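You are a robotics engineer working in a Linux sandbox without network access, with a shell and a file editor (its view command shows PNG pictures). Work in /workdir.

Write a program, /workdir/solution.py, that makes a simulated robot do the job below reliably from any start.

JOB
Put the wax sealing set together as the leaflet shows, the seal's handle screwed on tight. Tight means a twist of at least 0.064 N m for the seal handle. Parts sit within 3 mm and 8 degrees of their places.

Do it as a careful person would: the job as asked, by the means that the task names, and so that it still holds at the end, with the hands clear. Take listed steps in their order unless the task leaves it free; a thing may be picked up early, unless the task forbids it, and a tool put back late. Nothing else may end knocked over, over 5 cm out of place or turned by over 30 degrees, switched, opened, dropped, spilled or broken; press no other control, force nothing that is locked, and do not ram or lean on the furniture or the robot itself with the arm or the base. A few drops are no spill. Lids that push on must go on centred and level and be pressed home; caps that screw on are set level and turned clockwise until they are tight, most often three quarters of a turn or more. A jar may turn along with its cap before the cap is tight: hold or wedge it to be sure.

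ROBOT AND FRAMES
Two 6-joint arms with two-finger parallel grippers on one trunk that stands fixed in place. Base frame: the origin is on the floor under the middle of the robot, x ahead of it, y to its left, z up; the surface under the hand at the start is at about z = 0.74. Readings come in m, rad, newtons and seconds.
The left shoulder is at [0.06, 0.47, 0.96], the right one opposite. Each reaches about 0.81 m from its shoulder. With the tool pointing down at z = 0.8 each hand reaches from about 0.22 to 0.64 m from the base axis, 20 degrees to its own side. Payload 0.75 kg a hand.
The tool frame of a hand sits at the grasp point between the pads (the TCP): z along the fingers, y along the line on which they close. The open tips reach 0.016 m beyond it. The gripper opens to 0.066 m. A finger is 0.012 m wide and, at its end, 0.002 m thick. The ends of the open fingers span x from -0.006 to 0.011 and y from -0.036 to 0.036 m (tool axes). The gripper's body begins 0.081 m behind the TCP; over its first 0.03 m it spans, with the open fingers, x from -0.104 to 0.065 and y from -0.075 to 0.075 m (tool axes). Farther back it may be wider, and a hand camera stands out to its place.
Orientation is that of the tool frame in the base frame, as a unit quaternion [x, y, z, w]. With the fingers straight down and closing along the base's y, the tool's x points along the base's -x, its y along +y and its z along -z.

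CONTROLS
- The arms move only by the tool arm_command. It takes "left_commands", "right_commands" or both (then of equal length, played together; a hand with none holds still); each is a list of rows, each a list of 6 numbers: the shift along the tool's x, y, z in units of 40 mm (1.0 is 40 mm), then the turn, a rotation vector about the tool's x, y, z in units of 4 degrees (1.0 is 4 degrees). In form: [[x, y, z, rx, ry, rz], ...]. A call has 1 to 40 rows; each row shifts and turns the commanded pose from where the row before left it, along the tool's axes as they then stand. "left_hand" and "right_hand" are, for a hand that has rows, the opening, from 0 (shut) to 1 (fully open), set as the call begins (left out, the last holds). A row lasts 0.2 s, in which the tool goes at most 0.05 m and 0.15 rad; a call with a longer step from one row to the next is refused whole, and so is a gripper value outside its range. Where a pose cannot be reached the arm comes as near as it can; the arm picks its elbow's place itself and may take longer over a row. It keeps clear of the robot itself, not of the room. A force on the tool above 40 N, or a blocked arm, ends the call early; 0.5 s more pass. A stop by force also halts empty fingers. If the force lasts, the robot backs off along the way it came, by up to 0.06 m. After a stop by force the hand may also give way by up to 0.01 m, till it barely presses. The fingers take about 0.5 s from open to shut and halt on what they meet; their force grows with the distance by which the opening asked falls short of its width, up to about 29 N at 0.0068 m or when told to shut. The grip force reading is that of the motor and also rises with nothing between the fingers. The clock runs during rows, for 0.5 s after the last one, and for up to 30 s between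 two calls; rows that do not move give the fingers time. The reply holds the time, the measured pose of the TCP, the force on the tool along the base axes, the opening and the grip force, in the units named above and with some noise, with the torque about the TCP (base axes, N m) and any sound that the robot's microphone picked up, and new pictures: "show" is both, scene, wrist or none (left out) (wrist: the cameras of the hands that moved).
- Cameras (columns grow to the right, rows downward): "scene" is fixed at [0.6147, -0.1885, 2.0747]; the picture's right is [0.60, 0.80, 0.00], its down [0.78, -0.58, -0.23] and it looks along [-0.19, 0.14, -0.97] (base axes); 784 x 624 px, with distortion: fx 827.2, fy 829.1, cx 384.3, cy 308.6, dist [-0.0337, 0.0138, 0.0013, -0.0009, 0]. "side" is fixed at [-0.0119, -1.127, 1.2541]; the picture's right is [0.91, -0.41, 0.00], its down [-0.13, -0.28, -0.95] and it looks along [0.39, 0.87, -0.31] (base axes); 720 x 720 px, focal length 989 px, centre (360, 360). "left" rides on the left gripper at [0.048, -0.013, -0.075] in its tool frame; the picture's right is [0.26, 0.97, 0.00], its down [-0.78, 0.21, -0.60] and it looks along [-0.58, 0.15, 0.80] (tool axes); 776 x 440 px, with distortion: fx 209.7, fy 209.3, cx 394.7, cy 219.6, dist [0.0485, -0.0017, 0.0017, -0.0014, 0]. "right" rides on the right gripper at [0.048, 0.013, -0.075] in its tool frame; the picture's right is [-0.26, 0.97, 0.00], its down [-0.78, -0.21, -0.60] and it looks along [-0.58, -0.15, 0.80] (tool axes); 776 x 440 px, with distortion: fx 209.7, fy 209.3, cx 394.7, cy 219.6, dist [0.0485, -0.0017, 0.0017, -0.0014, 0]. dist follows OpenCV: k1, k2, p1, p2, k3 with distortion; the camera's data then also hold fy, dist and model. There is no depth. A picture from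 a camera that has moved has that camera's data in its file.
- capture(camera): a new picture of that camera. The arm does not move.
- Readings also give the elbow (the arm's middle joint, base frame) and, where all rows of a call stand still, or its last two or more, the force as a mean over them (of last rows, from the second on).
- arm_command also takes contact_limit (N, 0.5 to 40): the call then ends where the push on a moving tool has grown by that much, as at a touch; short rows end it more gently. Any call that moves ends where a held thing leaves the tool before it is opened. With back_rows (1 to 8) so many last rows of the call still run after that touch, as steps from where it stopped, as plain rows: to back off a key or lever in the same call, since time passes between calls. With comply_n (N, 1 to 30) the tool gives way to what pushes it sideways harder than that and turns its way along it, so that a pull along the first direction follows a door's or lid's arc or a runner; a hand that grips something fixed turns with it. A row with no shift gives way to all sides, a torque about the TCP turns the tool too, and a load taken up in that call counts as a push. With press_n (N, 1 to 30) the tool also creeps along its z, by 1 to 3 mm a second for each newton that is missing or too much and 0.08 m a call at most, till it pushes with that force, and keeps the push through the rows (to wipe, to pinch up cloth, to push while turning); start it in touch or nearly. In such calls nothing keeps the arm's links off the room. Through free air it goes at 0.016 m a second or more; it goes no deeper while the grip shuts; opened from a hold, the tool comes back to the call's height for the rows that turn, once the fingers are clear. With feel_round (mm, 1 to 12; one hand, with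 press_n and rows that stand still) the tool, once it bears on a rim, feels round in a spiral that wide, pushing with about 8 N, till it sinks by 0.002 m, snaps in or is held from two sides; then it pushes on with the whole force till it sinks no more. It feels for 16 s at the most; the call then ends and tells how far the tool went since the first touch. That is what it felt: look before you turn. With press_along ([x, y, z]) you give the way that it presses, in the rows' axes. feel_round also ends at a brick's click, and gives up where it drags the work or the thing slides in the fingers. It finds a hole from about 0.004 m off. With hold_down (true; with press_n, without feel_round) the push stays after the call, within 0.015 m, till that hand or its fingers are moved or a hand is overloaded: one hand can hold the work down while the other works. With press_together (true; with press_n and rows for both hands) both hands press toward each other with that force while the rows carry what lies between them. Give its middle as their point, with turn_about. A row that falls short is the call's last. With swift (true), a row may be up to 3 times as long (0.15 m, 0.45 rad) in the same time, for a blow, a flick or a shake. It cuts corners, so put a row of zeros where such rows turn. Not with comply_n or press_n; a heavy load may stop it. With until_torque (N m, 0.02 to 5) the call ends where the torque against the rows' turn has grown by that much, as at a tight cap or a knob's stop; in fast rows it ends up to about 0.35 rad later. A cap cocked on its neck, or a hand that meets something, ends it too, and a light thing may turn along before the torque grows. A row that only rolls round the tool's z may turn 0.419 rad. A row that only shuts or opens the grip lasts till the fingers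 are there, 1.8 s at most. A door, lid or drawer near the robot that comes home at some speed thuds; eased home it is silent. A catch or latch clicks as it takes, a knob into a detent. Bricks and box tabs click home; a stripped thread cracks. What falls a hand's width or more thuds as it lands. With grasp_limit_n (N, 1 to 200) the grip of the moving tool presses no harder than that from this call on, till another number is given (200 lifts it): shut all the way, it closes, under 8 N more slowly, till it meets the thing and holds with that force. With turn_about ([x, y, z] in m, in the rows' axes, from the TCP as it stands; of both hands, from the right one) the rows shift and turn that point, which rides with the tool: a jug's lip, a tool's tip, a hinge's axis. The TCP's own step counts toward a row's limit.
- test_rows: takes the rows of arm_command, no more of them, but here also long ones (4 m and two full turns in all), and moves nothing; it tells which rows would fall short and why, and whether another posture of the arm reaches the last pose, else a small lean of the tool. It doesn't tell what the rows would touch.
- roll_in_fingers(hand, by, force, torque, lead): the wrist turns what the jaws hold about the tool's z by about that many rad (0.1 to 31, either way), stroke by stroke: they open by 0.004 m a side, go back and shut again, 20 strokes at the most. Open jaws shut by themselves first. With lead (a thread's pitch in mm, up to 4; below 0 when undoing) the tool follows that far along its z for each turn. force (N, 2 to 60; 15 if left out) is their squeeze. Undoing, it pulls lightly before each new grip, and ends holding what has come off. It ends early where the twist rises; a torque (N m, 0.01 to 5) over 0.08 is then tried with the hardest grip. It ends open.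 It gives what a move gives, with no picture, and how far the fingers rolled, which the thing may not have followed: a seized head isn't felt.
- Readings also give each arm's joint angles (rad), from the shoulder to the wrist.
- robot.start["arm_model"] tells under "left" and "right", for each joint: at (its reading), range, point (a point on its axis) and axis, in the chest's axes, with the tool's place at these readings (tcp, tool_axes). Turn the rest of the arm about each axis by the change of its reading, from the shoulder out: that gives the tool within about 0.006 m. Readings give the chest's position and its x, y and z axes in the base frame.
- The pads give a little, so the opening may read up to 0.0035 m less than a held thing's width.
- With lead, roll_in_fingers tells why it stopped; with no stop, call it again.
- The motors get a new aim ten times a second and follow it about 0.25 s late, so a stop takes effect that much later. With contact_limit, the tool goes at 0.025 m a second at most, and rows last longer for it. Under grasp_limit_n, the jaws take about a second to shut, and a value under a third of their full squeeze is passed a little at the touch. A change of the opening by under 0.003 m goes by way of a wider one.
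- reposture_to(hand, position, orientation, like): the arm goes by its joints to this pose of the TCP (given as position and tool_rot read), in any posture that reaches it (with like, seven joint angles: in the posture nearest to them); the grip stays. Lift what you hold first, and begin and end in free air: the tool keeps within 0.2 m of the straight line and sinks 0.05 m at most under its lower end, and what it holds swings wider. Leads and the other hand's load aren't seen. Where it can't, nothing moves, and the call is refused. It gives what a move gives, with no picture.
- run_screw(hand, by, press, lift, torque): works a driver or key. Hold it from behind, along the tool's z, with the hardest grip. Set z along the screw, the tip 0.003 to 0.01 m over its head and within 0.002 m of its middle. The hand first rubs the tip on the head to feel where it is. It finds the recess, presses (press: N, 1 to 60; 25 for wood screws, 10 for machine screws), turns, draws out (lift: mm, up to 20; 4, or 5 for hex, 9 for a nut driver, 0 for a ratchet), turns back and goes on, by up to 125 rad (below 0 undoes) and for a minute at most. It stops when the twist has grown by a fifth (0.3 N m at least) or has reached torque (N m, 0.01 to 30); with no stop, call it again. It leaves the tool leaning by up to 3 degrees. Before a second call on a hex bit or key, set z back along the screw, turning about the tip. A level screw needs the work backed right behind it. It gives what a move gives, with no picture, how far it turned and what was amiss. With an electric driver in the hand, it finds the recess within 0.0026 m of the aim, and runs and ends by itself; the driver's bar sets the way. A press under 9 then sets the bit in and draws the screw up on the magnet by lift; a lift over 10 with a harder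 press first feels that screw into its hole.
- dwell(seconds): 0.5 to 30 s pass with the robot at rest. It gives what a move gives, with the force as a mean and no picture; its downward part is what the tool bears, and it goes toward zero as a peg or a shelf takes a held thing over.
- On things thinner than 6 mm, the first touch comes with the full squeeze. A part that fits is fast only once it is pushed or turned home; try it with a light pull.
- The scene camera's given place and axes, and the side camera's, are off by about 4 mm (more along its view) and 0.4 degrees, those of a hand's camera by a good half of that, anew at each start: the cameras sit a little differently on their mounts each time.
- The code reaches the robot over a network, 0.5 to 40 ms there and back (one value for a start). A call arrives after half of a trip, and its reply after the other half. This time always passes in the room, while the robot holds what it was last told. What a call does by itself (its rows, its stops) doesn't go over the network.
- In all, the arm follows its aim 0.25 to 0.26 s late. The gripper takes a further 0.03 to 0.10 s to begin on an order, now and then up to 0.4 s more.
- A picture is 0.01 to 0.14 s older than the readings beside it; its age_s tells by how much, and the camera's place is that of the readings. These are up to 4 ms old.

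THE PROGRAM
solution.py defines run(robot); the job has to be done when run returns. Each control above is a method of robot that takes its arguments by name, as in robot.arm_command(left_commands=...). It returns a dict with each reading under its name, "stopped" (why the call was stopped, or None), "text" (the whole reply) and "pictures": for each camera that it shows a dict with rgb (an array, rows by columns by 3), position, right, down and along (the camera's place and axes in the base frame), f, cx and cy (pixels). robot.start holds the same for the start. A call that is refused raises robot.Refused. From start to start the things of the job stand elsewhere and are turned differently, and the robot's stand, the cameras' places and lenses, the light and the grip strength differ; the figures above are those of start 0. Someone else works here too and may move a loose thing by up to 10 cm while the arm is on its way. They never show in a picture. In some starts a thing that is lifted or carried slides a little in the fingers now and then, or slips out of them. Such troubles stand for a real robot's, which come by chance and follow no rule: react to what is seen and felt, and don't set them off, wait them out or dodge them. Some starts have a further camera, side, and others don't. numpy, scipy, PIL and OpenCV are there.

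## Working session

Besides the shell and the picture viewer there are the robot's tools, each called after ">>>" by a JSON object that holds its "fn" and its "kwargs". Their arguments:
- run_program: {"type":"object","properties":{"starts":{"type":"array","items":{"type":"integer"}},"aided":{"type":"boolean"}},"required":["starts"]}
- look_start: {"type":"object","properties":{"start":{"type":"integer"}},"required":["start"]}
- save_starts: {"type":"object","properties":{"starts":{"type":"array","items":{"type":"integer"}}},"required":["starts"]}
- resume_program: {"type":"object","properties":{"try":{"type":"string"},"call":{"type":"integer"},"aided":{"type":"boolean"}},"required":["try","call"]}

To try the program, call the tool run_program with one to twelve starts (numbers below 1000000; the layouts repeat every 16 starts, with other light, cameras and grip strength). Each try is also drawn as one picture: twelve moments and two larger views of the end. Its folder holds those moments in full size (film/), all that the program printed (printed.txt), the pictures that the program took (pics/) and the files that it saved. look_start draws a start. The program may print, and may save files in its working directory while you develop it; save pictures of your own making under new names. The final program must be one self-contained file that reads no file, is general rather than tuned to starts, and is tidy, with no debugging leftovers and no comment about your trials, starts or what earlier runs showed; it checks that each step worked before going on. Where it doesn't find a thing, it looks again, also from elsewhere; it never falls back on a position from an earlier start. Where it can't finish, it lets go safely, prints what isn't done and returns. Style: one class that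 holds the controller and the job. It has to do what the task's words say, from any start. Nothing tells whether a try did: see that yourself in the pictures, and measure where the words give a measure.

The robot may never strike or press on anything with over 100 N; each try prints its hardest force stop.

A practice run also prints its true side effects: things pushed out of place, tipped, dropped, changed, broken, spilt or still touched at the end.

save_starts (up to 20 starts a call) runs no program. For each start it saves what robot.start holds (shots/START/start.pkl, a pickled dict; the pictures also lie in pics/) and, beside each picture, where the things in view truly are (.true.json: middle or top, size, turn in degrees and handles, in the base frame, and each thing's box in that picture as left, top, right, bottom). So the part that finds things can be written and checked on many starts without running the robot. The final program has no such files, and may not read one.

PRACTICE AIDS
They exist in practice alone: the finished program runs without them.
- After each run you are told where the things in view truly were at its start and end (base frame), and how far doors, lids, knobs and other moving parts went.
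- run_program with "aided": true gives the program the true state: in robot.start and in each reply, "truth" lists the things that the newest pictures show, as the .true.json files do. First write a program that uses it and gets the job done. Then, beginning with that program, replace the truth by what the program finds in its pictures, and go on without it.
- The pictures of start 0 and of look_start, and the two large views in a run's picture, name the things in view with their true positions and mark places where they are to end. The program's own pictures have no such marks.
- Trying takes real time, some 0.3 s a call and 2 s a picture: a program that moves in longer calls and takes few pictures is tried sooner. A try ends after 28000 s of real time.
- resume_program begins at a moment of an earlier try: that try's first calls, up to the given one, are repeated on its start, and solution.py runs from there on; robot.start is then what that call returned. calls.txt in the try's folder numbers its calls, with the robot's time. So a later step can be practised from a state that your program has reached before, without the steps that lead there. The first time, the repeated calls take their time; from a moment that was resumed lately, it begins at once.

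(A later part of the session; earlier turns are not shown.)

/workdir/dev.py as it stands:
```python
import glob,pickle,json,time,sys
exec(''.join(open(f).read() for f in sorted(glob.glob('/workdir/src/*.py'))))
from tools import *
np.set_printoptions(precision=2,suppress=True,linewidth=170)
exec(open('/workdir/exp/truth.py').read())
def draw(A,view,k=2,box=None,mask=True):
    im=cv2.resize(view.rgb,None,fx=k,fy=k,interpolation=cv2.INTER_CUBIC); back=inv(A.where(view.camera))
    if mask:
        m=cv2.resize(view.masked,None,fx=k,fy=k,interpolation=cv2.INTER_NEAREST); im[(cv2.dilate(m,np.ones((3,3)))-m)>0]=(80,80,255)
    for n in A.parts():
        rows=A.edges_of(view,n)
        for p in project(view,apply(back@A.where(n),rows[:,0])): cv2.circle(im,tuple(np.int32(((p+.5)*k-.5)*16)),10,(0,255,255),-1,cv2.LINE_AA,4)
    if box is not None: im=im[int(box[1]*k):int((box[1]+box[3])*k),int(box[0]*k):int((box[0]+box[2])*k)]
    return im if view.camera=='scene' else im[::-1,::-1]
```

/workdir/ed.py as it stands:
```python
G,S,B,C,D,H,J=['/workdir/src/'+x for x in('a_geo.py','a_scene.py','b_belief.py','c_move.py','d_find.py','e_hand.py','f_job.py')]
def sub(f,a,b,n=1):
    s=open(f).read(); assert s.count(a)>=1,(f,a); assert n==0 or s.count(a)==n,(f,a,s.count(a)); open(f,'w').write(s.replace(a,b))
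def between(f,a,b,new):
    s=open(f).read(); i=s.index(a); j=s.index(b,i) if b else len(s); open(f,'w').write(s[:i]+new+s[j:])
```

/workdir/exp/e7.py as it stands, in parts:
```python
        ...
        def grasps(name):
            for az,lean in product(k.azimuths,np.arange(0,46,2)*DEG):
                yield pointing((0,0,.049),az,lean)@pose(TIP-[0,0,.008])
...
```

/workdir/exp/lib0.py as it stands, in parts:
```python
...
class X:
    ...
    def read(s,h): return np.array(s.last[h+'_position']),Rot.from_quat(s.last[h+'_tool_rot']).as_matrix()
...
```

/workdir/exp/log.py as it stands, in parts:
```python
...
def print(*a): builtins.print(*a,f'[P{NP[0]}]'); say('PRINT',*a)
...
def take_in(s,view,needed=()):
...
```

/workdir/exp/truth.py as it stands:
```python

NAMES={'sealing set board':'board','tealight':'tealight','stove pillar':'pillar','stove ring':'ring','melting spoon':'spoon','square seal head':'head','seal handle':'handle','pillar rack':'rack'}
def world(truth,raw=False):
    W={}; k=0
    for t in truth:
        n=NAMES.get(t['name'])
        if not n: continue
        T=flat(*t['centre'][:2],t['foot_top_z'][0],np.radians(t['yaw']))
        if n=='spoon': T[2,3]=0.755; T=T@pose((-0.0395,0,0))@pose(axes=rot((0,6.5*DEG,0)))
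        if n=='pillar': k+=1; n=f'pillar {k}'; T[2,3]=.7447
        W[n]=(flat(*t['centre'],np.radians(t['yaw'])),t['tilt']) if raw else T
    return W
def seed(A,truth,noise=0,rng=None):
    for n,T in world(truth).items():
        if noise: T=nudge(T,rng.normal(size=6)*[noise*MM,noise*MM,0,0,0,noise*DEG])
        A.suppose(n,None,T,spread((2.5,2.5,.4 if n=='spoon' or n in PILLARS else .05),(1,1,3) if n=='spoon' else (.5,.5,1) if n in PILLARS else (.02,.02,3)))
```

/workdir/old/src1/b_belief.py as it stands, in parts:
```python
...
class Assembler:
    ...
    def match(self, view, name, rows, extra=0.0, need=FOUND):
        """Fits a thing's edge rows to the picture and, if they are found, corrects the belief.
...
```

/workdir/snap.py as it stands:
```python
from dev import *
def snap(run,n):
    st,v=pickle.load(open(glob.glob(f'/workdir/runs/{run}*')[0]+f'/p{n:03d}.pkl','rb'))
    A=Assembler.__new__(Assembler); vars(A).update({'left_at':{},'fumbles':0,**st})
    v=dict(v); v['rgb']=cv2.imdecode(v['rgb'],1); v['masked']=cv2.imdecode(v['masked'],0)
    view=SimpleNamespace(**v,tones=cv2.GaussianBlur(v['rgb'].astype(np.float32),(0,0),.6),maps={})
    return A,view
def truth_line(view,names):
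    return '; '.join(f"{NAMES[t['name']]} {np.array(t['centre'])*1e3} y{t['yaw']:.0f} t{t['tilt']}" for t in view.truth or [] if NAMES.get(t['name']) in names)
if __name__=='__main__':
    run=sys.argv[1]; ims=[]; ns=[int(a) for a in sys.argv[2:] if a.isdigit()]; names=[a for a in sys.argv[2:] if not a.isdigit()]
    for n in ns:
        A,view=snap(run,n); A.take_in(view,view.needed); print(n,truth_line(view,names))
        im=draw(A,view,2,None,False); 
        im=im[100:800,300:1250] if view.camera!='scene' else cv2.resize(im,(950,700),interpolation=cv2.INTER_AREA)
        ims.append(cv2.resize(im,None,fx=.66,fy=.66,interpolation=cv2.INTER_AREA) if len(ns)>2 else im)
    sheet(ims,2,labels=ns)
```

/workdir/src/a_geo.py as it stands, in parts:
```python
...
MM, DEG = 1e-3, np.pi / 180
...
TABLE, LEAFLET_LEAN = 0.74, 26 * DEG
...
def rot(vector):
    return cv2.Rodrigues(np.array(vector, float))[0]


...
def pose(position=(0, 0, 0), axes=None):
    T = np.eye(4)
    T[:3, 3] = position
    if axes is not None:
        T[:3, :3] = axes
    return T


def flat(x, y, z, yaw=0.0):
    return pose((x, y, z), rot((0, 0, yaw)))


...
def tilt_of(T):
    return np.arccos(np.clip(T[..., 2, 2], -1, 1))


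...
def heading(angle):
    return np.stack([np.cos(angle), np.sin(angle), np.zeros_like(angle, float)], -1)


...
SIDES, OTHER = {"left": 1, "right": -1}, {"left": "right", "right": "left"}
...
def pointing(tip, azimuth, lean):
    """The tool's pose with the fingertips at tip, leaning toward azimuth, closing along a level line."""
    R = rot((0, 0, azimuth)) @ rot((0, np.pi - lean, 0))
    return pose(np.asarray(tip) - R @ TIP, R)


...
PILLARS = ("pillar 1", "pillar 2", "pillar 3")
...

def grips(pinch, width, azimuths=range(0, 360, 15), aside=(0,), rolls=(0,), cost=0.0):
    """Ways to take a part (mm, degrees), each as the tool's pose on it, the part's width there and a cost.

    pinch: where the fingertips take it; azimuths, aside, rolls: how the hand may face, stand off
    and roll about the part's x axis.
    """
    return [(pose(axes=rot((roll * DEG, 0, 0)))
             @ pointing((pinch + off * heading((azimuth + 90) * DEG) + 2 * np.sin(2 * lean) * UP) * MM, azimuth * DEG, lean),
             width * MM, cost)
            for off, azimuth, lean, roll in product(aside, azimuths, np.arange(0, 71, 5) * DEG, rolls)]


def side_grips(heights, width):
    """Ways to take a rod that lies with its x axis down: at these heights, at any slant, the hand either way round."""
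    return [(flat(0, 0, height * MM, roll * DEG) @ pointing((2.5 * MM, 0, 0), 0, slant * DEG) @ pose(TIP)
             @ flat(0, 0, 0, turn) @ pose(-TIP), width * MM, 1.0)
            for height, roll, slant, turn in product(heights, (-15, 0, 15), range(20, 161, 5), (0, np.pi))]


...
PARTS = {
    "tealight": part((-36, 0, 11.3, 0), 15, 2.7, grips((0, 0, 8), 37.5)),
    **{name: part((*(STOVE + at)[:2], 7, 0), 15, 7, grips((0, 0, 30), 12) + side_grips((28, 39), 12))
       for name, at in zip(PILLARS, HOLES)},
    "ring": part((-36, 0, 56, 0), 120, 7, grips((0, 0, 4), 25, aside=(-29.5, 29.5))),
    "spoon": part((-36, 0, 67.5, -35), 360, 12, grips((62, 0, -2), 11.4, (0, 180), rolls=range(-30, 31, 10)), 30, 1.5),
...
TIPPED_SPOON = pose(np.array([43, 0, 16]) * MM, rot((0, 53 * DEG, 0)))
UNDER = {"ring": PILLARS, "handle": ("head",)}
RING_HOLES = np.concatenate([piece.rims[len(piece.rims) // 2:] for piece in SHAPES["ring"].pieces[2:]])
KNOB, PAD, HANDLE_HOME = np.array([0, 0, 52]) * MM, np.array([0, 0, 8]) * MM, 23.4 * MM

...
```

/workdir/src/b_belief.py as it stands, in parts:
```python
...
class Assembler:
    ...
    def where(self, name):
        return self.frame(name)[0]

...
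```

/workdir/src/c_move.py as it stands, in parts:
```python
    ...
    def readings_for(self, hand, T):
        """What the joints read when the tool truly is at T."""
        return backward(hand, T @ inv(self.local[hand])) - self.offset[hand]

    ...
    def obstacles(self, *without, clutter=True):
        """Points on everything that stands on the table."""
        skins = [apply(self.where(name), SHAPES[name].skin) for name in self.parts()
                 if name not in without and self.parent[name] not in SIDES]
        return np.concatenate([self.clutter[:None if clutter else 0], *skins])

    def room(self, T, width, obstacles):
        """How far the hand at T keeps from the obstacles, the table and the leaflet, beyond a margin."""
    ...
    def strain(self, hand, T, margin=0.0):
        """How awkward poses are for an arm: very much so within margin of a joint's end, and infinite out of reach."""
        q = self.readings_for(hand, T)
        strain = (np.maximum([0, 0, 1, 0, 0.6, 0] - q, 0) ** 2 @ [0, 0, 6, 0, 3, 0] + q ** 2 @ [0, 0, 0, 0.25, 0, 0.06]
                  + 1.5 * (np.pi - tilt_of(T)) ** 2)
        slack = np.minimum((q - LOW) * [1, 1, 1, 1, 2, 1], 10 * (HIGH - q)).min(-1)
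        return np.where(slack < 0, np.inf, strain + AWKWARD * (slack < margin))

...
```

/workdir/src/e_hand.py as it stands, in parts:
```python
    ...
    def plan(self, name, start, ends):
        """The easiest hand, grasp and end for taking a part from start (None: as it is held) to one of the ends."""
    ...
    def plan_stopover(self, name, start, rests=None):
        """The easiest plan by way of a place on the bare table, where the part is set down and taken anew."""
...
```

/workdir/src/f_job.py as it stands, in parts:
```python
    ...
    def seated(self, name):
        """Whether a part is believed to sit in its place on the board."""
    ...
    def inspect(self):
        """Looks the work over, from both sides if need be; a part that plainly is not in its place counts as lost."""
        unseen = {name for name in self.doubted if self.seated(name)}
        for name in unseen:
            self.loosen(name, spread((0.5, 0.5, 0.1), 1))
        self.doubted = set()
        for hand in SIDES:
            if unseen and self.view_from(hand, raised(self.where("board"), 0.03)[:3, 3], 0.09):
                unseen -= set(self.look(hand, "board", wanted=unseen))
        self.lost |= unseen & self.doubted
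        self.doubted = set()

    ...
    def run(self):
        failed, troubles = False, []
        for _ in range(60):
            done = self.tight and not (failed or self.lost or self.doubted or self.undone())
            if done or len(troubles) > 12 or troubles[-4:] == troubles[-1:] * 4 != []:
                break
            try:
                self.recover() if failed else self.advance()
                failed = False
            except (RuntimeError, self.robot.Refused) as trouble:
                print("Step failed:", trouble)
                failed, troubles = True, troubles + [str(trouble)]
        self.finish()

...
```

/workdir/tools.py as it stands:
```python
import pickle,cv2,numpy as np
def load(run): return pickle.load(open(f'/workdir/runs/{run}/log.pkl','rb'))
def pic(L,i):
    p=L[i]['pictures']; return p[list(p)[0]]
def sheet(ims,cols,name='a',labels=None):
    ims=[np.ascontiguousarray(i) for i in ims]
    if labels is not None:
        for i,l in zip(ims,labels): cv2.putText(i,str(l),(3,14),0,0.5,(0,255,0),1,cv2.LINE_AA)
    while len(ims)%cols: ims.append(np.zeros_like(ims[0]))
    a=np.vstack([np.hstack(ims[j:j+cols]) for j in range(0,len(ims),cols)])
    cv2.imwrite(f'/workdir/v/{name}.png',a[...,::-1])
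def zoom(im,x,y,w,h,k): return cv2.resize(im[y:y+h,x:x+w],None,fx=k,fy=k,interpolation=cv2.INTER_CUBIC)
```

View /workdir/runs/030_start90/film.png

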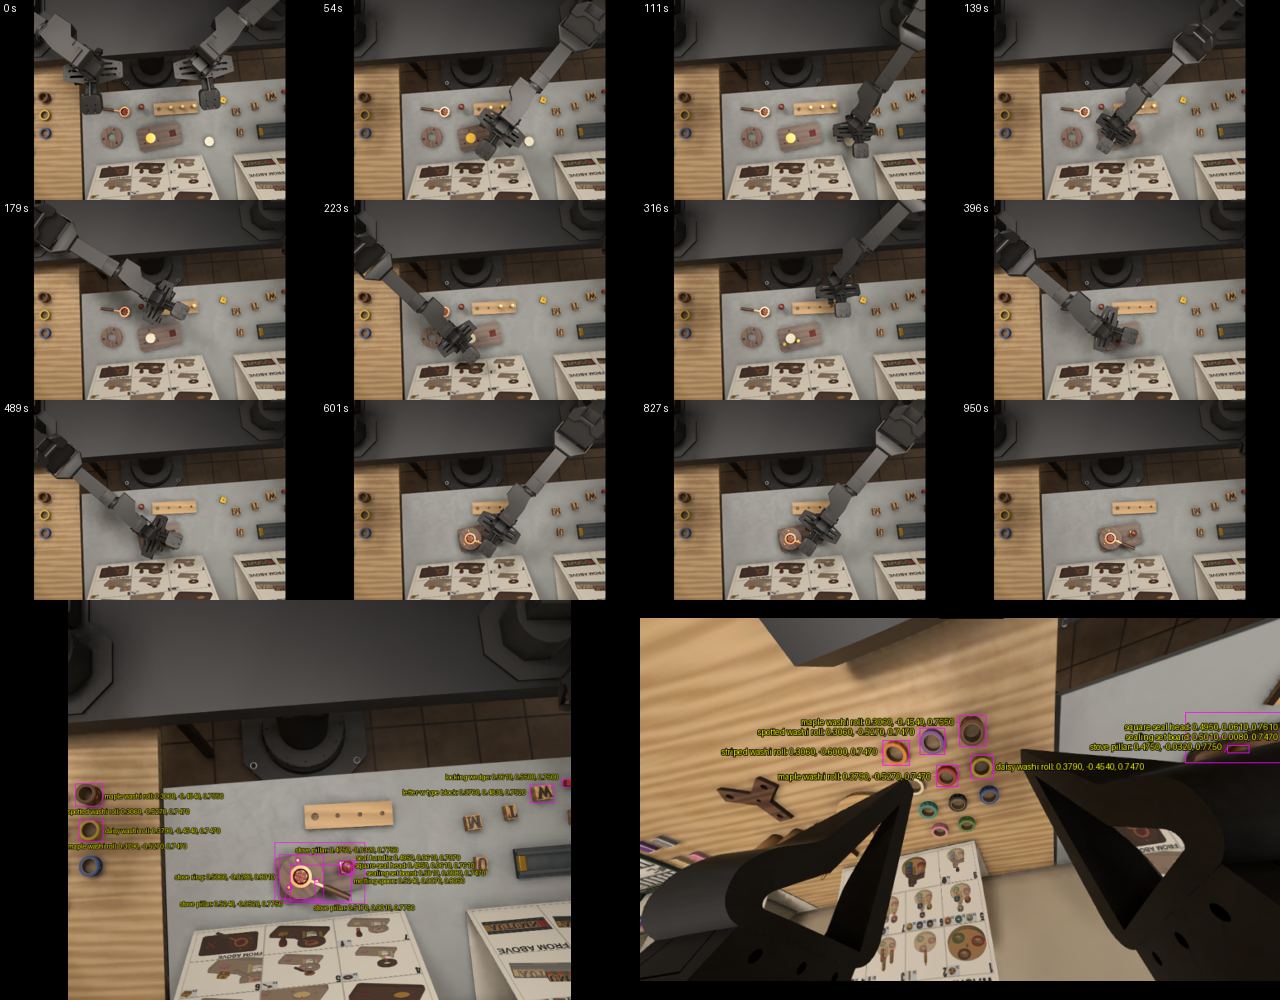

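```bash
cd /workdir; awk '/<stroke True/{n++} n>=1' runs/030_start86/log.txt | grep -v -E " c \[|grip|settle|  s \[" | cut -c1-170 | head -70; grep -n -E "^ ?(>|<)?(plan|PRINT)" runs/030_start109/log.txt | grep -E "ring|stopover|PRINT" | head -28| cut -c1-190
```

```text
 <stroke True
 P106 #684 han/229:78+81 rac/200:96 boa/147:96 spo/98:80 rin/67:96 hea/60:70
    handle on board [54.1 -0.2 23.4] ax[-0.2  0.1] yaw89.0 board [ 520.7 -120.6  740.2] ax[-0. -0.] yaw-81.4
 >stroke right 8 1  #686 t959/1541
 <stroke True
 P107 #693 han/229:79+78 rac/200:96 boa/143:97 spo/109:60 rin/75:91 hea/69:74
    handle on board [54.1 -0.  23.2] ax[-0.3 -0. ] yaw89.3 board [ 521.9 -120.7  740.2] ax[-0. -0.] yaw-83.7
doubted ['handle', 'head', 'pillar 1', 'pillar 2', 'pillar 3', 'ring', 'spoon', 'tealight']
>inspect  #694 t969/1555
 >travel right [ 262.8 -460.1  986.5]/178/180  #694 t969/1555
 >travel left [481.7 -69.2 903.3]/128/145 0.066  #697 t981/1562
 P108 #701 spo/216:89+88 rin/209:94 boa/152:97 han/72:96 pil2/40:98 rac/28:100
    pillar 1 on board [-35.9  31.3   6.8] ax[ 0.2 -0.4] yaw165.0 
    handle on board [54.2 -0.1 23.3] ax[-0.6  0.1] yaw89.3 board [ 521.9 -121.1  740.2] ax[-0. -0.] yaw-83.7
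    ring on board [-36.5   0.3  56.1] ax[0.  0.5] yaw-119.9 
    spoon on board [-37.1   0.9  67.8] ax[-0.3 -0.3] yaw-33.8 
    head on board [53.7  0.5 10.6] ax[-1.8  0.7] yaw89.7 
    pillar 3 on board [ -9.4 -15.1   6.9] ax[-0.2 -0.1] yaw165.3 
    tealight on board [-36.1   0.3  11.7] ax[0.2 0.7] yaw55.8 
    pillar 2 on board [-62.8 -15.6   6.9] ax[-0.5  0. ] yaw164.9 
 >travel left [262.8 460.1 986.5]/-178/180  #701 t994/1571
 >travel right [ 529.9 -115.1  918.1]/-143/175 0.066  #703 t1005/1579
 P109 #707 spo/220:95 rin/165:89 boa/116:88+87 han/82:78 hea/34:68 hea/34:68+68+85(3mmW) rac/35:100
    pillar 1 on board [-35.9  31.3   6.8] ax[ 0.2 -0.4] yaw165.0 
    head on board [56.   0.1  8.2] ax[-6.6  0.8] yaw87.9 
    pillar 3 on board [ -9.4 -15.1   6.9] ax[-0.2 -0.1] yaw165.3 
    tealight on board [-36.1   0.3  11.7] ax[0.2 0.7] yaw55.8 
>fit head  #707 t1018/1587
 plan head cost=1.702 hand=right grasp=[-0.  -4.4 25.2]/-90/155 width=0.024 end=1 turn=[0. 0. 0.]/0/0
 >take head cost=1.702 hand=right grasp=[-0.  -4.4 25.2]/-90/155 width=0.024 end=1 turn=[0. 0. 0.]/0/0  #707 t1018/1588
  >travel right [ 528.6 -178.4  815.6]/-86/162 0.066  #707 t1018/1588
  P110 #711 boa/247:98 han/229:83 rin/187:96 spo/154:81 rac/105:97 hea/48:90+92 pil3/33:70
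     head on board [55.5 -0.3  9.2] ax[-7.   2.3] yaw86.6 
  P111 #714 han/226:83 boa/201:74 rin/115:97 spo/114:81 rac/103:96 hea/92:87+86 pil3/48:88
     head on board [55.6 -0.1  9.2] ax[-7.3  1.9] yaw86.5 
  P112 #717 han/225:77 boa/187:72 spo/152:73 rac/132:98 hea/93:81 rin/50:94 pil3/48:75
  P113 #729 boa/196:87 han/132:23 rac/117:99 hea/72:92 rin/68:3 spo/40:22
    held head [ 4.9 -0.7 25.8] ax[-22.    3.7] yaw-90.5 on board [53.1  2.  25.7] ax[-4.8 -1.9] yaw85.9 w 0.0231
 <take True
 plan head cost=0.6581 hand=right grasp=[ 1.1 -5.3 25.7]/-91/157 width=0.0231 end=1 turn=[0. 0. 0.]/0/0
 >put head board [54.   0.  10.4]/90/0  #729 t1042/1615
  >travel right [ 530.  -179.4  797.9]/-84/157  #729 t1042/1615
  P114 #734 boa/182:87+87 han/124:21 rac/123:98 rin/89:29 hea/68:93 spo/57:21
    held head [ 4.7 -0.6 25.7] ax[-21.1   2.8] yaw-91.1 on board [54.6  1.7 35.3] ax[1.  0.9] yaw91.3 w 0.0231
  P115 #737 boa/177:84+85 han/157:24 rac/112:99 hea/73:92 rin/46:24 pil1/21:38
    held head [ 4.7 -0.6 25.6] ax[-21.    2.7] yaw-91.2 on board [53.6  1.4 21.5] ax[0.2 0.5] yaw90.2 w 0.0231
  P116 #741 han/175:32 boa/172:90 rac/109:97 hea/73:93 rin/36:39
    held head [ 4.7 -0.5 25.3] ax[-20.7   2.5] yaw-91.3 on board [53.1 -0.3 17.8] ax[0.4 0.8] yaw90.4 w 0.0231
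  >sink right [ 529.1 -178.6  775.8]/-85/159 [ 4.7 -0.5 25.3] 0.0036 0.6  #741 t1056/1634
  P117 #751 han/175:59 boa/174:68 boa/174:70+67+69+68 rac/150:99 hea/45:91 rin/32:3
    held head [ 4.9 -0.2 25.1] ax[-19.7   0.4] yaw-89.8 on board [53.4  0.7 10.6] ax[1.3 1.9] yaw89.3 w 0.0231
  P118 #756 han/225:85 boa/201:91 rin/115:94 rac/112:97 spo/100:85 hea/99:98
     head on board [55.1 -0.5 11.2] ax[-2.4  1.3] yaw89.6 
>travel right [ 262.8 -460.1  986.5]/178/180  #756 t1072/1659
PRINT The set is together and the handle is tight.
END 1084.3 1666.6563737392426
237: plan ring cost=3.902 hand=right grasp=[-23.1  20.7  19.6]/-150/135 width=0.025 end=1 turn=[0. 0. 0.]/0/0
238: >plan_stopover ring [ 550.8 -150.8  739.9]/29/0  #228 t335/638
239: <plan_stopover cost=3.114 hand=right grasp=[-19.9 -21.8  21. ]/135/175 width=0.025 end=0 turn=[0. 0. 0.]/0/0 place=[ 540. -150.  740.]/76/0
261:PRINT Step failed: stopped in row 3 (right hand): the held thing left the tool; the commanded pose is now the measured one
274: plan ring cost=3.913 hand=right grasp=[-23.1  20.7  19.6]/-150/135 width=0.025 end=1 turn=[0. 0. 0.]/0/0
275: >plan_stopover ring [ 547.3 -160.   740. ]/27/0  #260 t403/714
276: <plan_stopover cost=3.108 hand=right grasp=[-19.9 -21.8  21. ]/135/175 width=0.025 end=2 turn=[0. 0. 0.]/0/0 place=[ 540. -150.  740.]/74/0
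310: plan ring cost=4.5 hand=right grasp=[-20.7  23.1  19.6]/60/135 width=0.025 end=2 turn=[0. 0. 0.]/0/0
311: >plan_stopover ring [ 540.2 -148.7  738.2]/74/1  #295 t452/781
312: <plan_stopover cost=3.447 hand=right grasp=[15.9 24.9 21. ]/150/175 width=0.025 end=2 turn=[0. 0. 0.]/0/0 place=[ 540. -135.  740.]/82/0
351: plan ring cost=3.556 hand=right grasp=[-20.7  23.1  19.6]/60/135 width=0.025 end=2 turn=[0. 0. 0.]/0/0
352: >plan_stopover ring [ 543.  -132.6  739.3]/82/0  #335 t499/864
353: <plan_stopover cost=3.097 hand=right grasp=[ 8.9 28.1 21. ]/165/175 width=0.025 end=0 turn=[0. 0. 0.]/0/0 place=[ 540. -135.  740.]/77/0
367: plan ring cost=inf
394: plan ring cost=2.895 hand=right grasp=[-20.7  23.1  19.6]/60/135 width=0.025 end=2 turn=[0. 0. 0.]/0/0
395: >plan_stopover ring [ 541.2 -136.   740.3]/77/0  #374 t554/950
396: <plan_stopover cost=3.086 hand=right grasp=[-24.9 -15.9  21. ]/120/175 width=0.025 end=2 turn=[0. 0. 0.]/0/0 place=[ 540. -135.  740.]/80/0
414: plan ring cost=inf
440: plan ring cost=2.907 hand=right grasp=[-20.7  23.1  19.6]/60/135 width=0.025 end=2 turn=[0. 0. 0.]/0/0
441: >plan_stopover ring [ 541.8 -133.5  740.8]/82/1  #416 t603/1034
442: <plan_stopover cost=3.163 hand=right grasp=[15.9 24.9 21. ]/150/175 width=0.025 end=2 turn=[0. 0. 0.]/0/0 place=[ 540. -150.  740.]/75/0
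456: plan ring cost=1.938 hand=right grasp=[-20.4  21.1  20.9]/54/135 width=0.0244 end=2 turn=[0. 0. 0.]/0/0
591: >plan_stopover handle [492.4 267.2 740. ]/-5/0  #564 t780/1300
592: <plan_stopover cost=1.263 hand=left grasp=[-1.5  0.4 60.7]/165/165 width=0.0235 end=18 turn=[0. 0. 0.]/0/0 place=[480.  15. 740.]/-30/0
1072:PRINT The set is together and the handle is tight.
```

```bash
cd /workdir; export OMP_NUM_THREADS=1 OPENBLAS_NUM_THREADS=1; sed -n '354,368p;405,415p;448,457p' runs/030_start109/log.txt | grep -v " c \[" | cut -c1-170; sed -n '276,310p' runs/030_start109/log.txt | grep -v " c \[" | cut -c1-170
```

```text
 >take ring cost=3.556 hand=right grasp=[-20.7  23.1  19.6]/60/135 width=0.025 end=2 turn=[0. 0. 0.]/0/0  #335 t499/870
  >travel right [ 517.3 -150.   792.7]/142/135 0.066  #335 t499/870
  P66 #340 rin/572:97 spo/292:74 boa/90:86
  P67 #343 rin/514:97 spo/348:60 boa/101:86
  P68 #346 rin/462:97 spo/314:60 boa/101:83
  >settle right [ 517.4 -149.9  759.5]/142/135 across=0.8 height=1.3 #346 t520/892
  <settle True
  >grip right 0  #347 t521/893
  <grip 0.0256
  P69 #351 rin/399:81+81(5mm) spo/318:68 boa/100:78
    held ring [10.4 28.5 17.4] ax[-40.3   0.1] yaw63.0 on board [145.6 -44.   21. ] ax[-0.1 -0.2] yaw176.9 w 0.0249
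 <take True
 plan ring cost=inf
 >set_down ring  #351 t525/900
  <settle True
  >grip right 0  #390 t574/978
  <grip 0.0256
  P78 #394 rin/367:82+84(6mm) spo/341:55 boa/73:93
    held ring [10.  28.4 16.6] ax[-40.3  -0.3] yaw62.0 on board [148.5 -47.3  22.1] ax[-0.2 -0.5] yaw173.2 w 0.0256
 <take True
 plan ring cost=inf
 >set_down ring  #394 t578/985
  >settle right [ 515.9 -150.8  760.7]/142/135 across=0.8 height=1.3 #427 t618/1060
  <settle True
  >grip right 0  #428 t619/1061
  <grip 0.0244
  P87 #432 rin/388:81+82(4mm) spo/315:61 boa/102:95
    held ring [11.1 28.8 18.7] ax[-40.3   0.4] yaw62.9 on board [144.3 -43.   22.8] ax[-0.5 -0.3] yaw176.8 w 0.0244
 <take True
 plan ring cost=1.938 hand=right grasp=[-20.4  21.1  20.9]/54/135 width=0.0244 end=2 turn=[0. 0. 0.]/0/0
 >put ring board [-36.   0.  56.]/-120/0  #432 t624/1068
 <plan_stopover cost=3.108 hand=right grasp=[-19.9 -21.8  21. ]/135/175 width=0.025 end=2 turn=[0. 0. 0.]/0/0 place=[ 540. -150.  740.]/74/0
 >take ring cost=3.108 hand=right grasp=[-19.9 -21.8  21. ]/135/175 width=0.025 end=2 turn=[0. 0. 0.]/0/0 place=[ 540. -150.  740.]/74/0  #260 t403/720
  >travel right [ 539.7 -188.5  796.4]/162/175 0.066  #260 t403/720
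  P48 #264 rin/455:96 spo/96:93 boa/54:87
  P49 #267 rin/428:94 spo/80:91 boa/57:81
  P50 #270 rin/430:93 spo/76:76 boa/73:75
  >settle right [ 539.7 -188.5  761.1]/163/175 across=0.8 height=1.3 #270 t425/741
  <settle True
  >grip right 0  #271 t427/742
  <grip 0.024
  P51 #275 rin/375:91 spo/82:93 boa/67:84
    held ring [ 3.4 29.  21.8] ax[-5.1  0. ] yaw135.1 on board [176.9 -38.3   9.5] ax[-0.1  0.8] yaw116.5 w 0.024
 <take True
 >put ring None [ 540. -150.  740.]/74/0  #275 t431/749
  >travel right [ 555.4 -174.6  780. ]/-151/175  #275 t431/749
  P52 #280 rin/378:86+86 boa/93:99 hea/94:83
    held ring [ 3.4 29.  21.8] ax[-5.1  0. ] yaw135.2 on board [166.3 -44.9  17.6] ax[0.4 0.3] yaw163.2 w 0.024
  P53 #283 rin/378:88+88 boa/68:100 hea/62:89
    held ring [ 3.4 29.  21.8] ax[-5.  0.] yaw135.2 on board [166.4 -45.2   5.8] ax[0.4 0.6] yaw163.5 w 0.024
  >settle right [ 555.4 -174.6  765. ]/-151/175 [ 3.4 29.  21.8] 3  #283 t441/765
  <settle True
  P54 #286 rin/378:91 boa/64:100 hea/52:94
    held ring [ 3.4 29.  21.8] ax[-5. -0.] yaw135.2 on board [166.4 -44.2   3.3] ax[0.4 0.5] yaw163.5 w 0.024
  >sink right [ 555.4 -174.6  762. ]/-151/175 [ 3.4 29.  21.8] 0 3  #286 t443/770
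  P55 #290 rin/378:97 boa/56:100 hea/41:90
    held ring [ 3.4 28.9 21.7] ax[-5. -0.] yaw135.3 on board [165.9 -44.5  -1.5] ax[0.2 0.8] yaw163.4 w 0.024
  >grip right 0.038  #291 t448/776
  <grip 0.0381
  P56 #295 rin/424:97 hea/73:92 spo/32:72
>fit ring  #295 t452/781
 plan ring cost=4.5 hand=right grasp=[-20.7  23.1  19.6]/60/135 width=0.025 end=2 turn=[0. 0. 0.]/0/0
```

```bash
cd /workdir; export OMP_NUM_THREADS=1 OPENBLAS_NUM_THREADS=1; cat > t39.py <<'E'
from dev import *
import re,collections
out=collections.defaultdict(list)
def ps(m): return np.array(m.split(),float)
for f in sorted(glob.glob('runs/0[23][0-9]_*/log.txt')):
    if int(f[5:8])<24: continue
    L=open(f).read().split('\n')
    for i,l in enumerate(L):
        m=re.match(r'\s*>take (ring|tealight|head|handle|pillar) .*?grasp=\[([^\]]*)\]/(-?\d+)/(\d+) width=(\S+)',l)
        if not m: continue
        j=next((k for k in range(i,len(L)) if L[k].strip().startswith('<take') or 'PRINT' in L[k]),None)
        if j is None or 'True' not in L[j]: continue
        h=re.search(r'held [a-z]+ ?\d? \[([^\]]*)\]',L[j-1])
        if not h: continue
        lean=180-int(m[4]); yaw=np.radians(float(m[3])); p=ps(m[2])
        if lean>70: continue
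        R=rot((0,0,yaw+np.pi))@rot((0,np.pi-np.radians(lean),0))
        d=R@ps(h[1])+p; az=yaw+np.pi
        out[m[1],float(m[5]),lean].append([d@heading(az),d[2]])
for k in sorted(out):
    a=np.array(out[k])
    if np.abs(a).max()<30: print(k,len(a),a.mean(0).round(1),a.std(0).round(1))
E
python t39.py
```

```text
('handle', 0.0235, 5) 9 [ 0.5 -0. ] [0.8 0.8]
('handle', 0.0235, 10) 8 [ 0.1 -1. ] [0.7 3.8]
('handle', 0.0235, 15) 17 [0.2 0.2] [0.7 0.8]
('handle', 0.0235, 20) 5 [0.2 0. ] [1.  0.8]
('handle', 0.0235, 25) 11 [0.4 0.8] [0.7 1.1]
('handle', 0.0235, 30) 6 [-0.4  0.5] [0.4 1.1]
('handle', 0.0235, 35) 10 [0.1 0.4] [0.7 0.7]
('handle', 0.0235, 40) 7 [-0.2  0.2] [0.5 0.8]
('handle', 0.0235, 45) 2 [-0.3 -0.2] [0.2 0.8]
('handle', 0.0235, 50) 1 [-0.2 -0.6] [0. 0.]
('head', 0.004, 15) 4 [-0.1 -1. ] [0.9 0.7]
('head', 0.004, 20) 6 [ 0.1 -1. ] [1.2 1.1]
('head', 0.004, 25) 4 [-0.1 -0.7] [0.7 0.1]
('head', 0.004, 30) 5 [ 0.2 -0.9] [1.2 0.7]
('head', 0.024, 0) 12 [-0.2 -0.2] [0.5 0.8]
('head', 0.024, 5) 8 [ 0.2 -0.2] [0.6 0.7]
('head', 0.024, 10) 5 [-0.5  0.8] [0.4 1. ]
('head', 0.024, 15) 16 [ 0.1 -0.1] [0.7 0.8]
('head', 0.024, 20) 11 [ 0.2 -0.2] [0.7 0.8]
('head', 0.024, 25) 6 [0.6 0.3] [0.8 0.4]
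('head', 0.024, 30) 7 [ 0.2 -0.6] [0.5 0.7]
('head', 0.024, 35) 1 [-0.1  0.3] [0. 0.]
('pillar', 0.012, 5) 8 [0.2 0.7] [0.4 0.5]
('pillar', 0.012, 10) 29 [0.2 0.2] [0.7 0.9]
('pillar', 0.012, 15) 38 [0.1 0.5] [0.6 0.8]
('pillar', 0.012, 20) 66 [0.2 0.3] [0.9 1.1]
('pillar', 0.012, 25) 38 [-0.   0.4] [1.3 1. ]
('pillar', 0.012, 30) 21 [0.1 0.6] [0.6 0.8]
('pillar', 0.012, 35) 9 [-0.5  0.5] [0.5 0.5]
('pillar', 0.012, 55) 2 [-0.3 -0.3] [0.9 0.3]
('pillar', 0.012, 65) 1 [ 0.4 -0.2] [0. 0.]
('pillar', 0.012, 70) 1 [0.8 0.5] [0. 0.]
('ring', 0.025, 0) 1 [-0.   1.1] [0. 0.]
('ring', 0.025, 5) 16 [-0.3  0.4] [0.4 0.7]
('ring', 0.025, 10) 4 [-0.8 -0.5] [0.4 1.1]
('ring', 0.025, 15) 13 [-0.9  0.4] [0.4 1. ]
('ring', 0.025, 20) 10 [-0.8  0.4] [0.6 0.6]
('ring', 0.025, 25) 10 [-1.5  0.7] [0.7 0.7]
('ring', 0.025, 30) 4 [-2.5  0.9] [0.3 0.3]
('ring', 0.025, 35) 12 [-2.5 -0.4] [0.6 1. ]
('ring', 0.025, 40) 6 [-3.   0.2] [0.4 1.7]
('ring', 0.025, 45) 11 [-4.3 -0.5] [0.6 1. ]
('tealight', 0.0375, 10) 5 [-0.1  0.7] [0.5 0.6]
('tealight', 0.0375, 15) 15 [-0.2  0.8] [0.5 0.7]
('tealight', 0.0375, 20) 12 [-0.2  0.9] [0.7 1.1]
('tealight', 0.0375, 25) 25 [-0.1  0.8] [0.8 1.1]
('tealight', 0.0375, 30) 7 [-0.4  0.4] [1.  1.1]
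('tealight', 0.0375, 35) 3 [-1.5  0.8] [0.3 0.6]
```

```bash
cd /workdir; export OMP_NUM_THREADS=1 OPENBLAS_NUM_THREADS=1; cat > t40.py <<'E'
from snap import *
import re
for run in ('030_start109','028_start93','028_start77','030_start89','030_start110','030_start92'):
    L=open(f'runs/{run}/log.txt').read().split('\n'); i=next(k for k,l in enumerate(L) if l.startswith('>fit ring'))
    n=int(re.search(r'P(\d+) ',[l for l in L[:i] if re.match(r'\s*P\d',l)][-1])[1])
    A,view=snap(run,n); A.take_in(view,view.needed)
    k=PARTS['ring']; ends=A.where('board')@k.seats; obs=A.obstacles('ring')
    print(run,'board',A.where('board')[:3,3]*1e3)
    for hand in SIDES:
      st=A.strain(hand,ends[:,None]@k.grasps,0.06); q=A.readings_for(hand,ends[:,None]@k.grasps)
      leans=np.rint(180-np.degrees(tilt_of(k.grasps)))
      row=[]
      for lean in range(25,71,5):
        s=np.where(leans==lean,st,np.inf); e,j=np.unravel_index(s.argmin(),s.shape)
        if s.min()<np.inf: row.append('%d: %.1f q3 %.2f q5 %.2f room %.1f/%.1f'%(lean,s[e,j],q[e,j,2],q[e,j,4],1e3*A.room(ends[e]@k.grasps[j],.039,obs),1e3*A.room(flat(.45,-.15,TABLE)@k.grasps[j],.044,obs[:0])))
      print('  ',hand,' | '.join(row[:5]))
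    p=A.plan('ring',A.where('ring'),ends); s=A.plan_stopover('ring',A.where('ring')); print('   direct',round(p.cost,2),'stopover',round(s.cost,2))
E
python t40.py; python - <<'E'
from ed import *
between(G,"def grips(","def side_grips",'''def grips(pinch, width, azimuths=range(0, 360, 15), aside=(0,), rolls=(0,), above=0.0, cost=0.0):
    """Ways to take a part (mm, degrees), each as the tool's pose on it, the part's width there and a cost.

    pinch: where the fingertips take it; azimuths, aside, rolls: how the hand may face, stand off and roll
    about the part's x axis; above: how far over the tips the fingers bear on it.
    """
    ways = []
    for off, azimuth, lean, roll in product(aside, np.array(azimuths) * DEG, np.arange(0, 71, 5) * DEG, rolls):
        tip = pinch + rot((0, 0, azimuth)) @ (above * np.tan(lean), off, 2 * np.sin(2 * lean))
        ways.append((pose(axes=rot((roll * DEG, 0, 0))) @ pointing(tip * MM, azimuth, lean), width * MM, cost))
    return ways


''')
sub(G,"aside=(-29.5, 29.5))","aside=(-29.5, 29.5), above=4)")
E
echo; python t40.py
```

```text
030_start109 board [582.77  17.38 740.21]
   left 25: 0.5 q3 0.83 q5 0.91 room 10.1/2.0 | 30: 0.4 q3 0.97 q5 0.71 room 12.1/1.8 | 35: 0.6 q3 1.10 q5 0.54 room 10.6/1.6 | 40: 0.9 q3 1.13 q5 0.45 room 8.6/1.3 | 45: 1.2 q3 1.11 q5 0.52 room 7.6/1.0
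   right 45: 1.5 q3 0.71 q5 0.57 room 6.6/1.0 | 50: 1.5 q3 0.85 q5 0.41 room 4.6/0.7 | 55: 1.9 q3 0.95 q5 0.30 room 3.3/-1.2 | 60: 2.2 q3 0.90 q5 0.56 room 6.8/-10.7 | 65: 2.7 q3 0.95 q5 0.57 room 6.5/-20.3
   direct 3.9 stopover 3.11
028_start93 board [581.93  16.72 740.19]
   left 25: 0.5 q3 0.83 q5 0.91 room 10.6/2.0 | 30: 0.4 q3 0.97 q5 0.70 room 11.8/1.8 | 35: 0.6 q3 1.10 q5 0.53 room 10.1/1.6 | 40: 0.9 q3 1.14 q5 0.45 room 8.2/1.3 | 45: 1.2 q3 1.07 q5 0.57 room 12.1/1.0
   right 45: 1.5 q3 0.72 q5 0.56 room 6.2/1.0 | 50: 1.5 q3 0.86 q5 0.41 room 4.3/0.7 | 55: 1.9 q3 0.83 q5 0.59 room 7.1/-1.2 | 60: 2.2 q3 0.90 q5 0.56 room 6.5/-10.7 | 65: 2.7 q3 0.95 q5 0.57 room 6.3/-20.3
   direct 4.0 stopover 3.14
028_start77 board [582.21  17.02 740.22]
   left 25: 0.5 q3 0.83 q5 0.91 room 10.2/2.0 | 30: 0.4 q3 0.97 q5 0.70 room 11.7/1.8 | 35: 0.6 q3 1.10 q5 0.53 room 10.0/1.6 | 40: 0.9 q3 1.14 q5 0.45 room 7.8/1.3 | 45: 1.2 q3 1.07 q5 0.57 room 11.7/1.0
   right 45: 1.5 q3 0.72 q5 0.57 room 6.1/1.0 | 50: 1.5 q3 0.86 q5 0.41 room 5.3/0.7 | 55: 1.9 q3 0.83 q5 0.60 room 7.5/-1.2 | 60: 2.2 q3 0.90 q5 0.57 room 6.3/-10.7 | 65: 2.7 q3 0.95 q5 0.58 room 6.5/-20.3
   direct 3.95 stopover 3.07
030_start89 board [539.5  115.51 740.12]
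   left 25: 0.3 q3 1.19 q5 0.67 room 12.1/2.0 | 30: 0.4 q3 1.30 q5 0.52 room 9.2/1.8 | 35: 0.7 q3 1.31 q5 0.49 room 9.5/1.6 | 40: 1.0 q3 1.25 q5 0.59 room 8.0/1.3 | 45: 1.3 q3 1.08 q5 0.83 room 6.2/1.0
   right 40: 1.6 q3 0.62 q5 0.70 room 8.3/1.3 | 45: 1.2 q3 0.80 q5 0.51 room 7.7/1.0 | 50: 1.4 q3 0.92 q5 0.36 room 3.6/0.7 | 55: 1.8 q3 0.92 q5 0.53 room -8.2/-1.2 | 60: 2.3 q3 0.91 q5 0.63 room -12.0/-10.7
   direct 2.86 stopover 3.39
030_start110 board [567.32  -6.91 740.17]
   left 25: 0.6 q3 0.76 q5 0.95 room 10.5/2.0 | 30: 0.4 q3 0.92 q5 0.73 room 12.2/1.8 | 35: 0.6 q3 1.06 q5 0.56 room 10.9/1.6 | 40: 0.8 q3 1.10 q5 0.46 room 9.8/1.3 | 45: 1.1 q3 1.04 q5 0.57 room 8.0/1.0
   right 35: 1.2 q3 0.68 q5 0.75 room 11.4/1.6 | 40: 0.9 q3 0.86 q5 0.56 room 9.5/1.3 | 45: 1.1 q3 0.94 q5 0.40 room 6.5/1.0 | 50: 1.5 q3 0.96 q5 0.63 room 8.2/0.7 | 55: 1.8 q3 1.03 q5 0.60 room 7.4/-1.2
   direct 2.16 stopover 2.08
030_start92 board [554.26  53.97 740.24]
   left 25: 0.3 q3 1.11 q5 0.78 room 9.5/2.0 | 30: 0.4 q3 1.23 q5 0.62 room 8.6/1.8 | 35: 0.6 q3 1.30 q5 0.49 room 12.1/1.6 | 40: 0.9 q3 1.28 q5 0.53 room 10.5/1.3 | 45: 1.3 q3 1.06 q5 0.85 room 7.5/1.0
   right 50: 1.8 q3 0.70 q5 0.41 room 5.1/0.7 | 55: 2.0 q3 0.83 q5 0.25 room 2.8/-1.2 | 60: 2.4 q3 0.83 q5 0.45 room 2.1/-10.7 | 65: 2.8 q3 0.89 q5 0.44 room 1.9/-20.3 | 70: 3.3 q3 0.93 q5 0.48 room 1.8/-29.7
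   direct 4.96 stopover 2.07

030_start109 board [582.77  17.38 740.21]
   left 25: 0.5 q3 0.81 q5 0.92 room 10.0/2.0 | 30: 0.4 q3 0.96 q5 0.72 room 11.3/1.8 | 35: 0.6 q3 1.08 q5 0.55 room 12.2/1.6 | 40: 0.8 q3 1.11 q5 0.46 room 8.9/1.3 | 45: 1.2 q3 1.08 q5 0.52 room 9.7/1.0
   right 45: 1.7 q3 0.66 q5 0.59 room 8.4/1.0 | 50: 1.5 q3 0.80 q5 0.43 room 6.7/0.7 | 55: 1.9 q3 0.90 q5 0.31 room 4.5/-1.2 | 60: 2.3 q3 0.84 q5 0.57 room 7.4/-10.7 | 65: 2.7 q3 0.88 q5 0.57 room 7.2/-20.3
   direct 4.08 stopover 3.31
028_start93 board [581.93  16.72 740.19]
   left 25: 0.5 q3 0.81 q5 0.92 room 10.1/2.0 | 30: 0.4 q3 0.96 q5 0.71 room 11.3/1.8 | 35: 0.6 q3 1.08 q5 0.54 room 12.0/1.6 | 40: 0.8 q3 1.11 q5 0.46 room 9.6/1.3 | 45: 1.2 q3 1.08 q5 0.52 room 9.4/1.0
   right 45: 1.6 q3 0.66 q5 0.59 room 8.2/1.0 | 50: 1.5 q3 0.81 q5 0.43 room 6.4/0.7 | 55: 1.9 q3 0.91 q5 0.31 room 4.5/-1.2 | 60: 2.3 q3 0.84 q5 0.57 room 7.5/-10.7 | 65: 2.7 q3 0.89 q5 0.57 room 6.5/-20.3
   direct 4.17 stopover 3.33
028_start77 board [582.21  17.02 740.22]
   left 25: 0.5 q3 0.81 q5 0.92 room 10.3/2.0 | 30: 0.4 q3 0.96 q5 0.71 room 11.0/1.8 | 35: 0.6 q3 1.08 q5 0.55 room 11.9/1.6 | 40: 0.8 q3 1.11 q5 0.46 room 9.3/1.3 | 45: 1.2 q3 1.04 q5 0.57 room 12.0/1.0
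   right 45: 1.6 q3 0.66 q5 0.59 room 8.1/1.0 | 50: 1.5 q3 0.81 q5 0.43 room 6.3/0.7 | 55: 1.9 q3 0.91 q5 0.32 room 5.2/-1.2 | 60: 2.3 q3 0.84 q5 0.57 room 7.8/-10.7 | 65: 2.7 q3 0.89 q5 0.57 room 6.7/-20.3
   direct 4.12 stopover 3.26
030_start89 board [539.5  115.51 740.12]
   left 25: 0.3 q3 1.17 q5 0.68 room 12.1/2.0 | 30: 0.4 q3 1.28 q5 0.52 room 10.9/1.8 | 35: 0.7 q3 1.29 q5 0.49 room 11.0/1.6 | 40: 1.0 q3 1.23 q5 0.60 room 9.2/1.3 | 45: 1.3 q3 1.06 q5 0.83 room 8.3/1.0
   right 40: 21.9 q3 0.56 q5 0.72 room 9.8/1.3 | 45: 1.3 q3 0.75 q5 0.53 room 8.0/1.0 | 50: 1.5 q3 0.88 q5 0.37 room 5.9/0.7 | 55: 1.9 q3 0.88 q5 0.53 room -7.3/-1.2 | 60: 2.3 q3 0.94 q5 0.51 room -15.1/-10.7
   direct 3.17 stopover 3.55
030_start110 board [567.32  -6.91 740.17]
   left 25: 0.7 q3 0.74 q5 0.96 room 10.2/2.0 | 30: 0.5 q3 0.90 q5 0.74 room 12.3/1.8 | 35: 0.6 q3 1.04 q5 0.57 room 12.3/1.6 | 40: 0.8 q3 1.08 q5 0.47 room 9.4/1.3 | 45: 1.1 q3 1.01 q5 0.57 room 10.1/1.0
   right 35: 1.3 q3 0.64 q5 0.77 room 10.9/1.6 | 40: 0.9 q3 0.83 q5 0.58 room 10.9/1.3 | 45: 1.1 q3 0.94 q5 0.39 room 9.2/1.0 | 50: 1.5 q3 0.98 q5 0.52 room 7.2/0.7 | 55: 1.8 q3 0.99 q5 0.60 room 8.5/-1.2
   direct 2.24 stopover 2.16
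030_start92 board [554.26  53.97 740.24]
   left 25: 0.3 q3 1.09 q5 0.79 room 10.7/2.0 | 30: 0.4 q3 1.21 q5 0.62 room 10.1/1.8 | 35: 0.6 q3 1.28 q5 0.50 room 11.7/1.6 | 40: 0.9 q3 1.26 q5 0.54 room 10.5/1.3 | 45: 1.2 q3 1.04 q5 0.85 room 9.6/1.0
   right 55: 2.1 q3 0.77 q5 0.28 room 4.8/-1.2 | 60: 2.5 q3 0.81 q5 0.37 room 2.3/-10.7 | 65: 3.0 q3 0.86 q5 0.36 room -0.6/-20.3 | 70: 23.5 q3 0.88 q5 0.39 room -3.7/-29.7
   direct 7.75 stopover 2.16
```

```bash
cd /workdir; export OMP_NUM_THREADS=1 OPENBLAS_NUM_THREADS=1; python - <<'E'
from ed import *
sub(J,'''        """Looks the work over, from both sides if need be; a part that plainly is not in its place counts as lost."""
        unseen = {name for name in self.doubted if self.seated(name)}
''','''        """Looks the work over, from both sides if need be; a part that plainly is not in its place counts as lost.

        A part that another one covers is judged by that one.
        """
        unseen = {name for name in self.doubted if self.seated(name) and not (name in COVER and self.seated(COVER[name]))}
''')
sub(G,'''UNDER = {"ring": PILLARS, "handle": ("head",)}
''','''UNDER = {"ring": PILLARS, "handle": ("head",)}
COVER = {**dict.fromkeys(("tealight", *PILLARS), "ring"), "head": "handle"}
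''')
sub(J,"except (RuntimeError, self.robot.Refused) as trouble:","except (RuntimeError, ValueError, self.robot.Refused) as trouble:",2)
E
sed -n '/>put head board/,/>fit handle/p' runs/030_start110/log.txt | grep -v -E "grip|settle" | cut -c1-150 | head -48
```

```text
 >put head board [54.   0.  10.4]/90/0  #337 t474/830
  >travel right [560.3 -63.  804.7]/-138/158  #337 t474/830
  P64 #342 boa/262:97 rac/151:97 hea/136:90+90 spo/120:86 rin/51:100 pil3/41:95
    held head [ 8.6 -0.3 31.7] ax[-20.1  -0.4] yaw-133.1 on board [52.3  2.1 36.3] ax[ 0.7 -1.4] yaw90.6 w 0.0044
  P65 #345 boa/259:92 rac/141:100 hea/137:96 spo/82:88 rin/39:97 pil3/24:92
    held head [ 8.6 -0.2 31.8] ax[-20.1  -0.6] yaw-132.8 on board [55.1 -0.1 18.9] ax[-0.1  0.7] yaw89.3 w 0.0044
   c [ 0.1  0.8 -1.3] went [0.2 1.4 0.3] F [-1.  -2.   3.2]
   c [ 0.  -0.2 -1.6] went [-0.3 -0.1 -1.8] F [-3.4 -3.3  2.8]
  P66 #349 boa/256:91 hea/137:94 rac/137:100 spo/77:86 rin/35:100 pil3/23:87
    held head [ 8.6 -0.1 31.9] ax[-20.3  -0.8] yaw-132.5 on board [53.7  0.2 17.3] ax[-0.2  0.5] yaw89.6 w 0.0044
  >sink right [560.6 -62.7 783.4]/-138/159 [ 8.6 -0.1 31.9] 0.0036 0.6  #349 t491/856
   c [-0.2 -0.2 -2.2] went [-0.   0.7 -0.4] F [-0.3  1.1  2.4]
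   c [-0.2 -0.7 -0.9] went [-1.5 -1.5 -4.6] F [-13.8  -8.9   1.4]
   c [ 0.9  0.4 -2.2] went [2.8 1.5 0.9] F [4.3 3.2 3.3]
   c [-1.  -0.6  0. ] went [-0.1  0.4 -1.3] F [10.3  8.1  7.4]
   c [-1.  -0.9 -2.2] went [ 0.1 -0.2 -0. ] F [-2.2 -1.7  5.7]
   c [-1.  -0.8 -2.2] went [-0.2  0.  -0.1] F [3.  2.2 5.4]
   c [-0.9 -0.8 -2.2] went [-0.2  0.2 -0.7] F [7.4 6.2 7.3]
   c [-0.8 -1.  -2.2] went [-0.1 -0.1 -0.4] F [1.1 1.6 8.2]
   c [-0.7 -0.9 -2.2] went [-0.8  0.  -1. ] F [10.6  8.4  9.4]
  P67 #360 boa/249:93 rac/124:100 hea/106:76+81 spo/60:77
    held head [ 8.6 -1.1 31.6] ax[-20.9   1.3] yaw-132.4 on board [53.6  1.1 10.3] ax[-1.7 -1. ] yaw89.6 w 0.0048
  P68 #365 boa/263:91 rac/166:100 hea/161:82+88(4mm) spo/67:81 pil3/22:91
     head on board [54.5  3.8 12.2] ax[-1.3 -8.1] yaw89.8 
>fit head  #365 t505/883
 plan head cost=1.705 hand=right grasp=[-1.1 -4.3 32.2]/-105/155 width=0.004 end=1 turn=[0. 0. 0.]/0/0
 >take head cost=1.705 hand=right grasp=[-1.1 -4.3 32.2]/-105/155 width=0.004 end=1 turn=[0. 0. 0.]/0/0  #365 t505/883
  >travel right [561.2 -65.  819. ]/-105/153 0.066  #365 t505/883
  P69 #370 boa/237:84 rin/156:99 spo/143:48 rac/112:99 hea/88:86+84 tea/38:105 pil3/33:79 pil1/31:90
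     head on board [53.9  4.2 11.6] ax[-0.8 -8.9] yaw90.3 
  P70 #373 boa/236:75 hea/152:75+75 rac/109:99 rin/87:92 pil1/40:92 spo/32:44
     head on board [53.9  4.3 11.6] ax[-0.7 -9.2] yaw90.4 
  P71 #376 boa/226:69 hea/131:73 rin/94:93 rac/88:98 pil1/41:93 spo/39:51
   c [-0.3  0.5 -2.2] went [-1.5 -0.2 -3. ] F [-6.8 -5.6  4.6]
   c [ 0.7  0.6 -0.1] went [1.8 2.  0.5] F [1.6 0.  2.8]
   c [-0.6 -0.7 -0.4] went [-0.2 -0.4 -0.7] F [-3.8 -1.6  5.2]
   c [-0.4 -0.4  0. ] went [-0.2 -0.1 -0.1] F [2.5 1.9 3.5]
  P72 #384 boa/223:80 rac/181:99 hea/124:86+92 han/21:100
    held head [ 9.7 -0.4 32. ] ax[-24.2   1.1] yaw-102.2 on board [55.6  1.6 24.7] ax[-1.8 -9.6] yaw88.7 w 0.0048
 <take True
 plan head cost=0.6253 hand=right grasp=[-0.9 -4.7 33.1]/-103/155 width=0.0048 end=1 turn=[0. 0. 0.]/0/0
 >put head board [54.   0.  10.4]/90/0  #384 t528/921
  >travel right [562.1 -65.3 805.3]/-107/155  #384 t528/921
  P73 #389 boa/235:94 rac/191:95 hea/122:89+86 han/37:95 spo/33:88
    held head [ 9.2 -0.3 31.8] ax[-22.4  -0.4] yaw-101.4 on board [52.6  2.7 35.8] ax[2.5 1. ] yaw89.2 w 0.0048
  P74 #392 boa/208:85+89 rac/170:97 hea/122:93 han/21:100
    held head [ 9.3 -0.4 31.9] ax[-22.8  -0.2] yaw-101.6 on board [53.8  0.4 21.9] ax[-0.2  0. ] yaw90.4 w 0.0048
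   c [-0.3 -0.1 -3.5] went [-2.4 -1.1 -8. ] F [-16.5 -11.    1. ]
```

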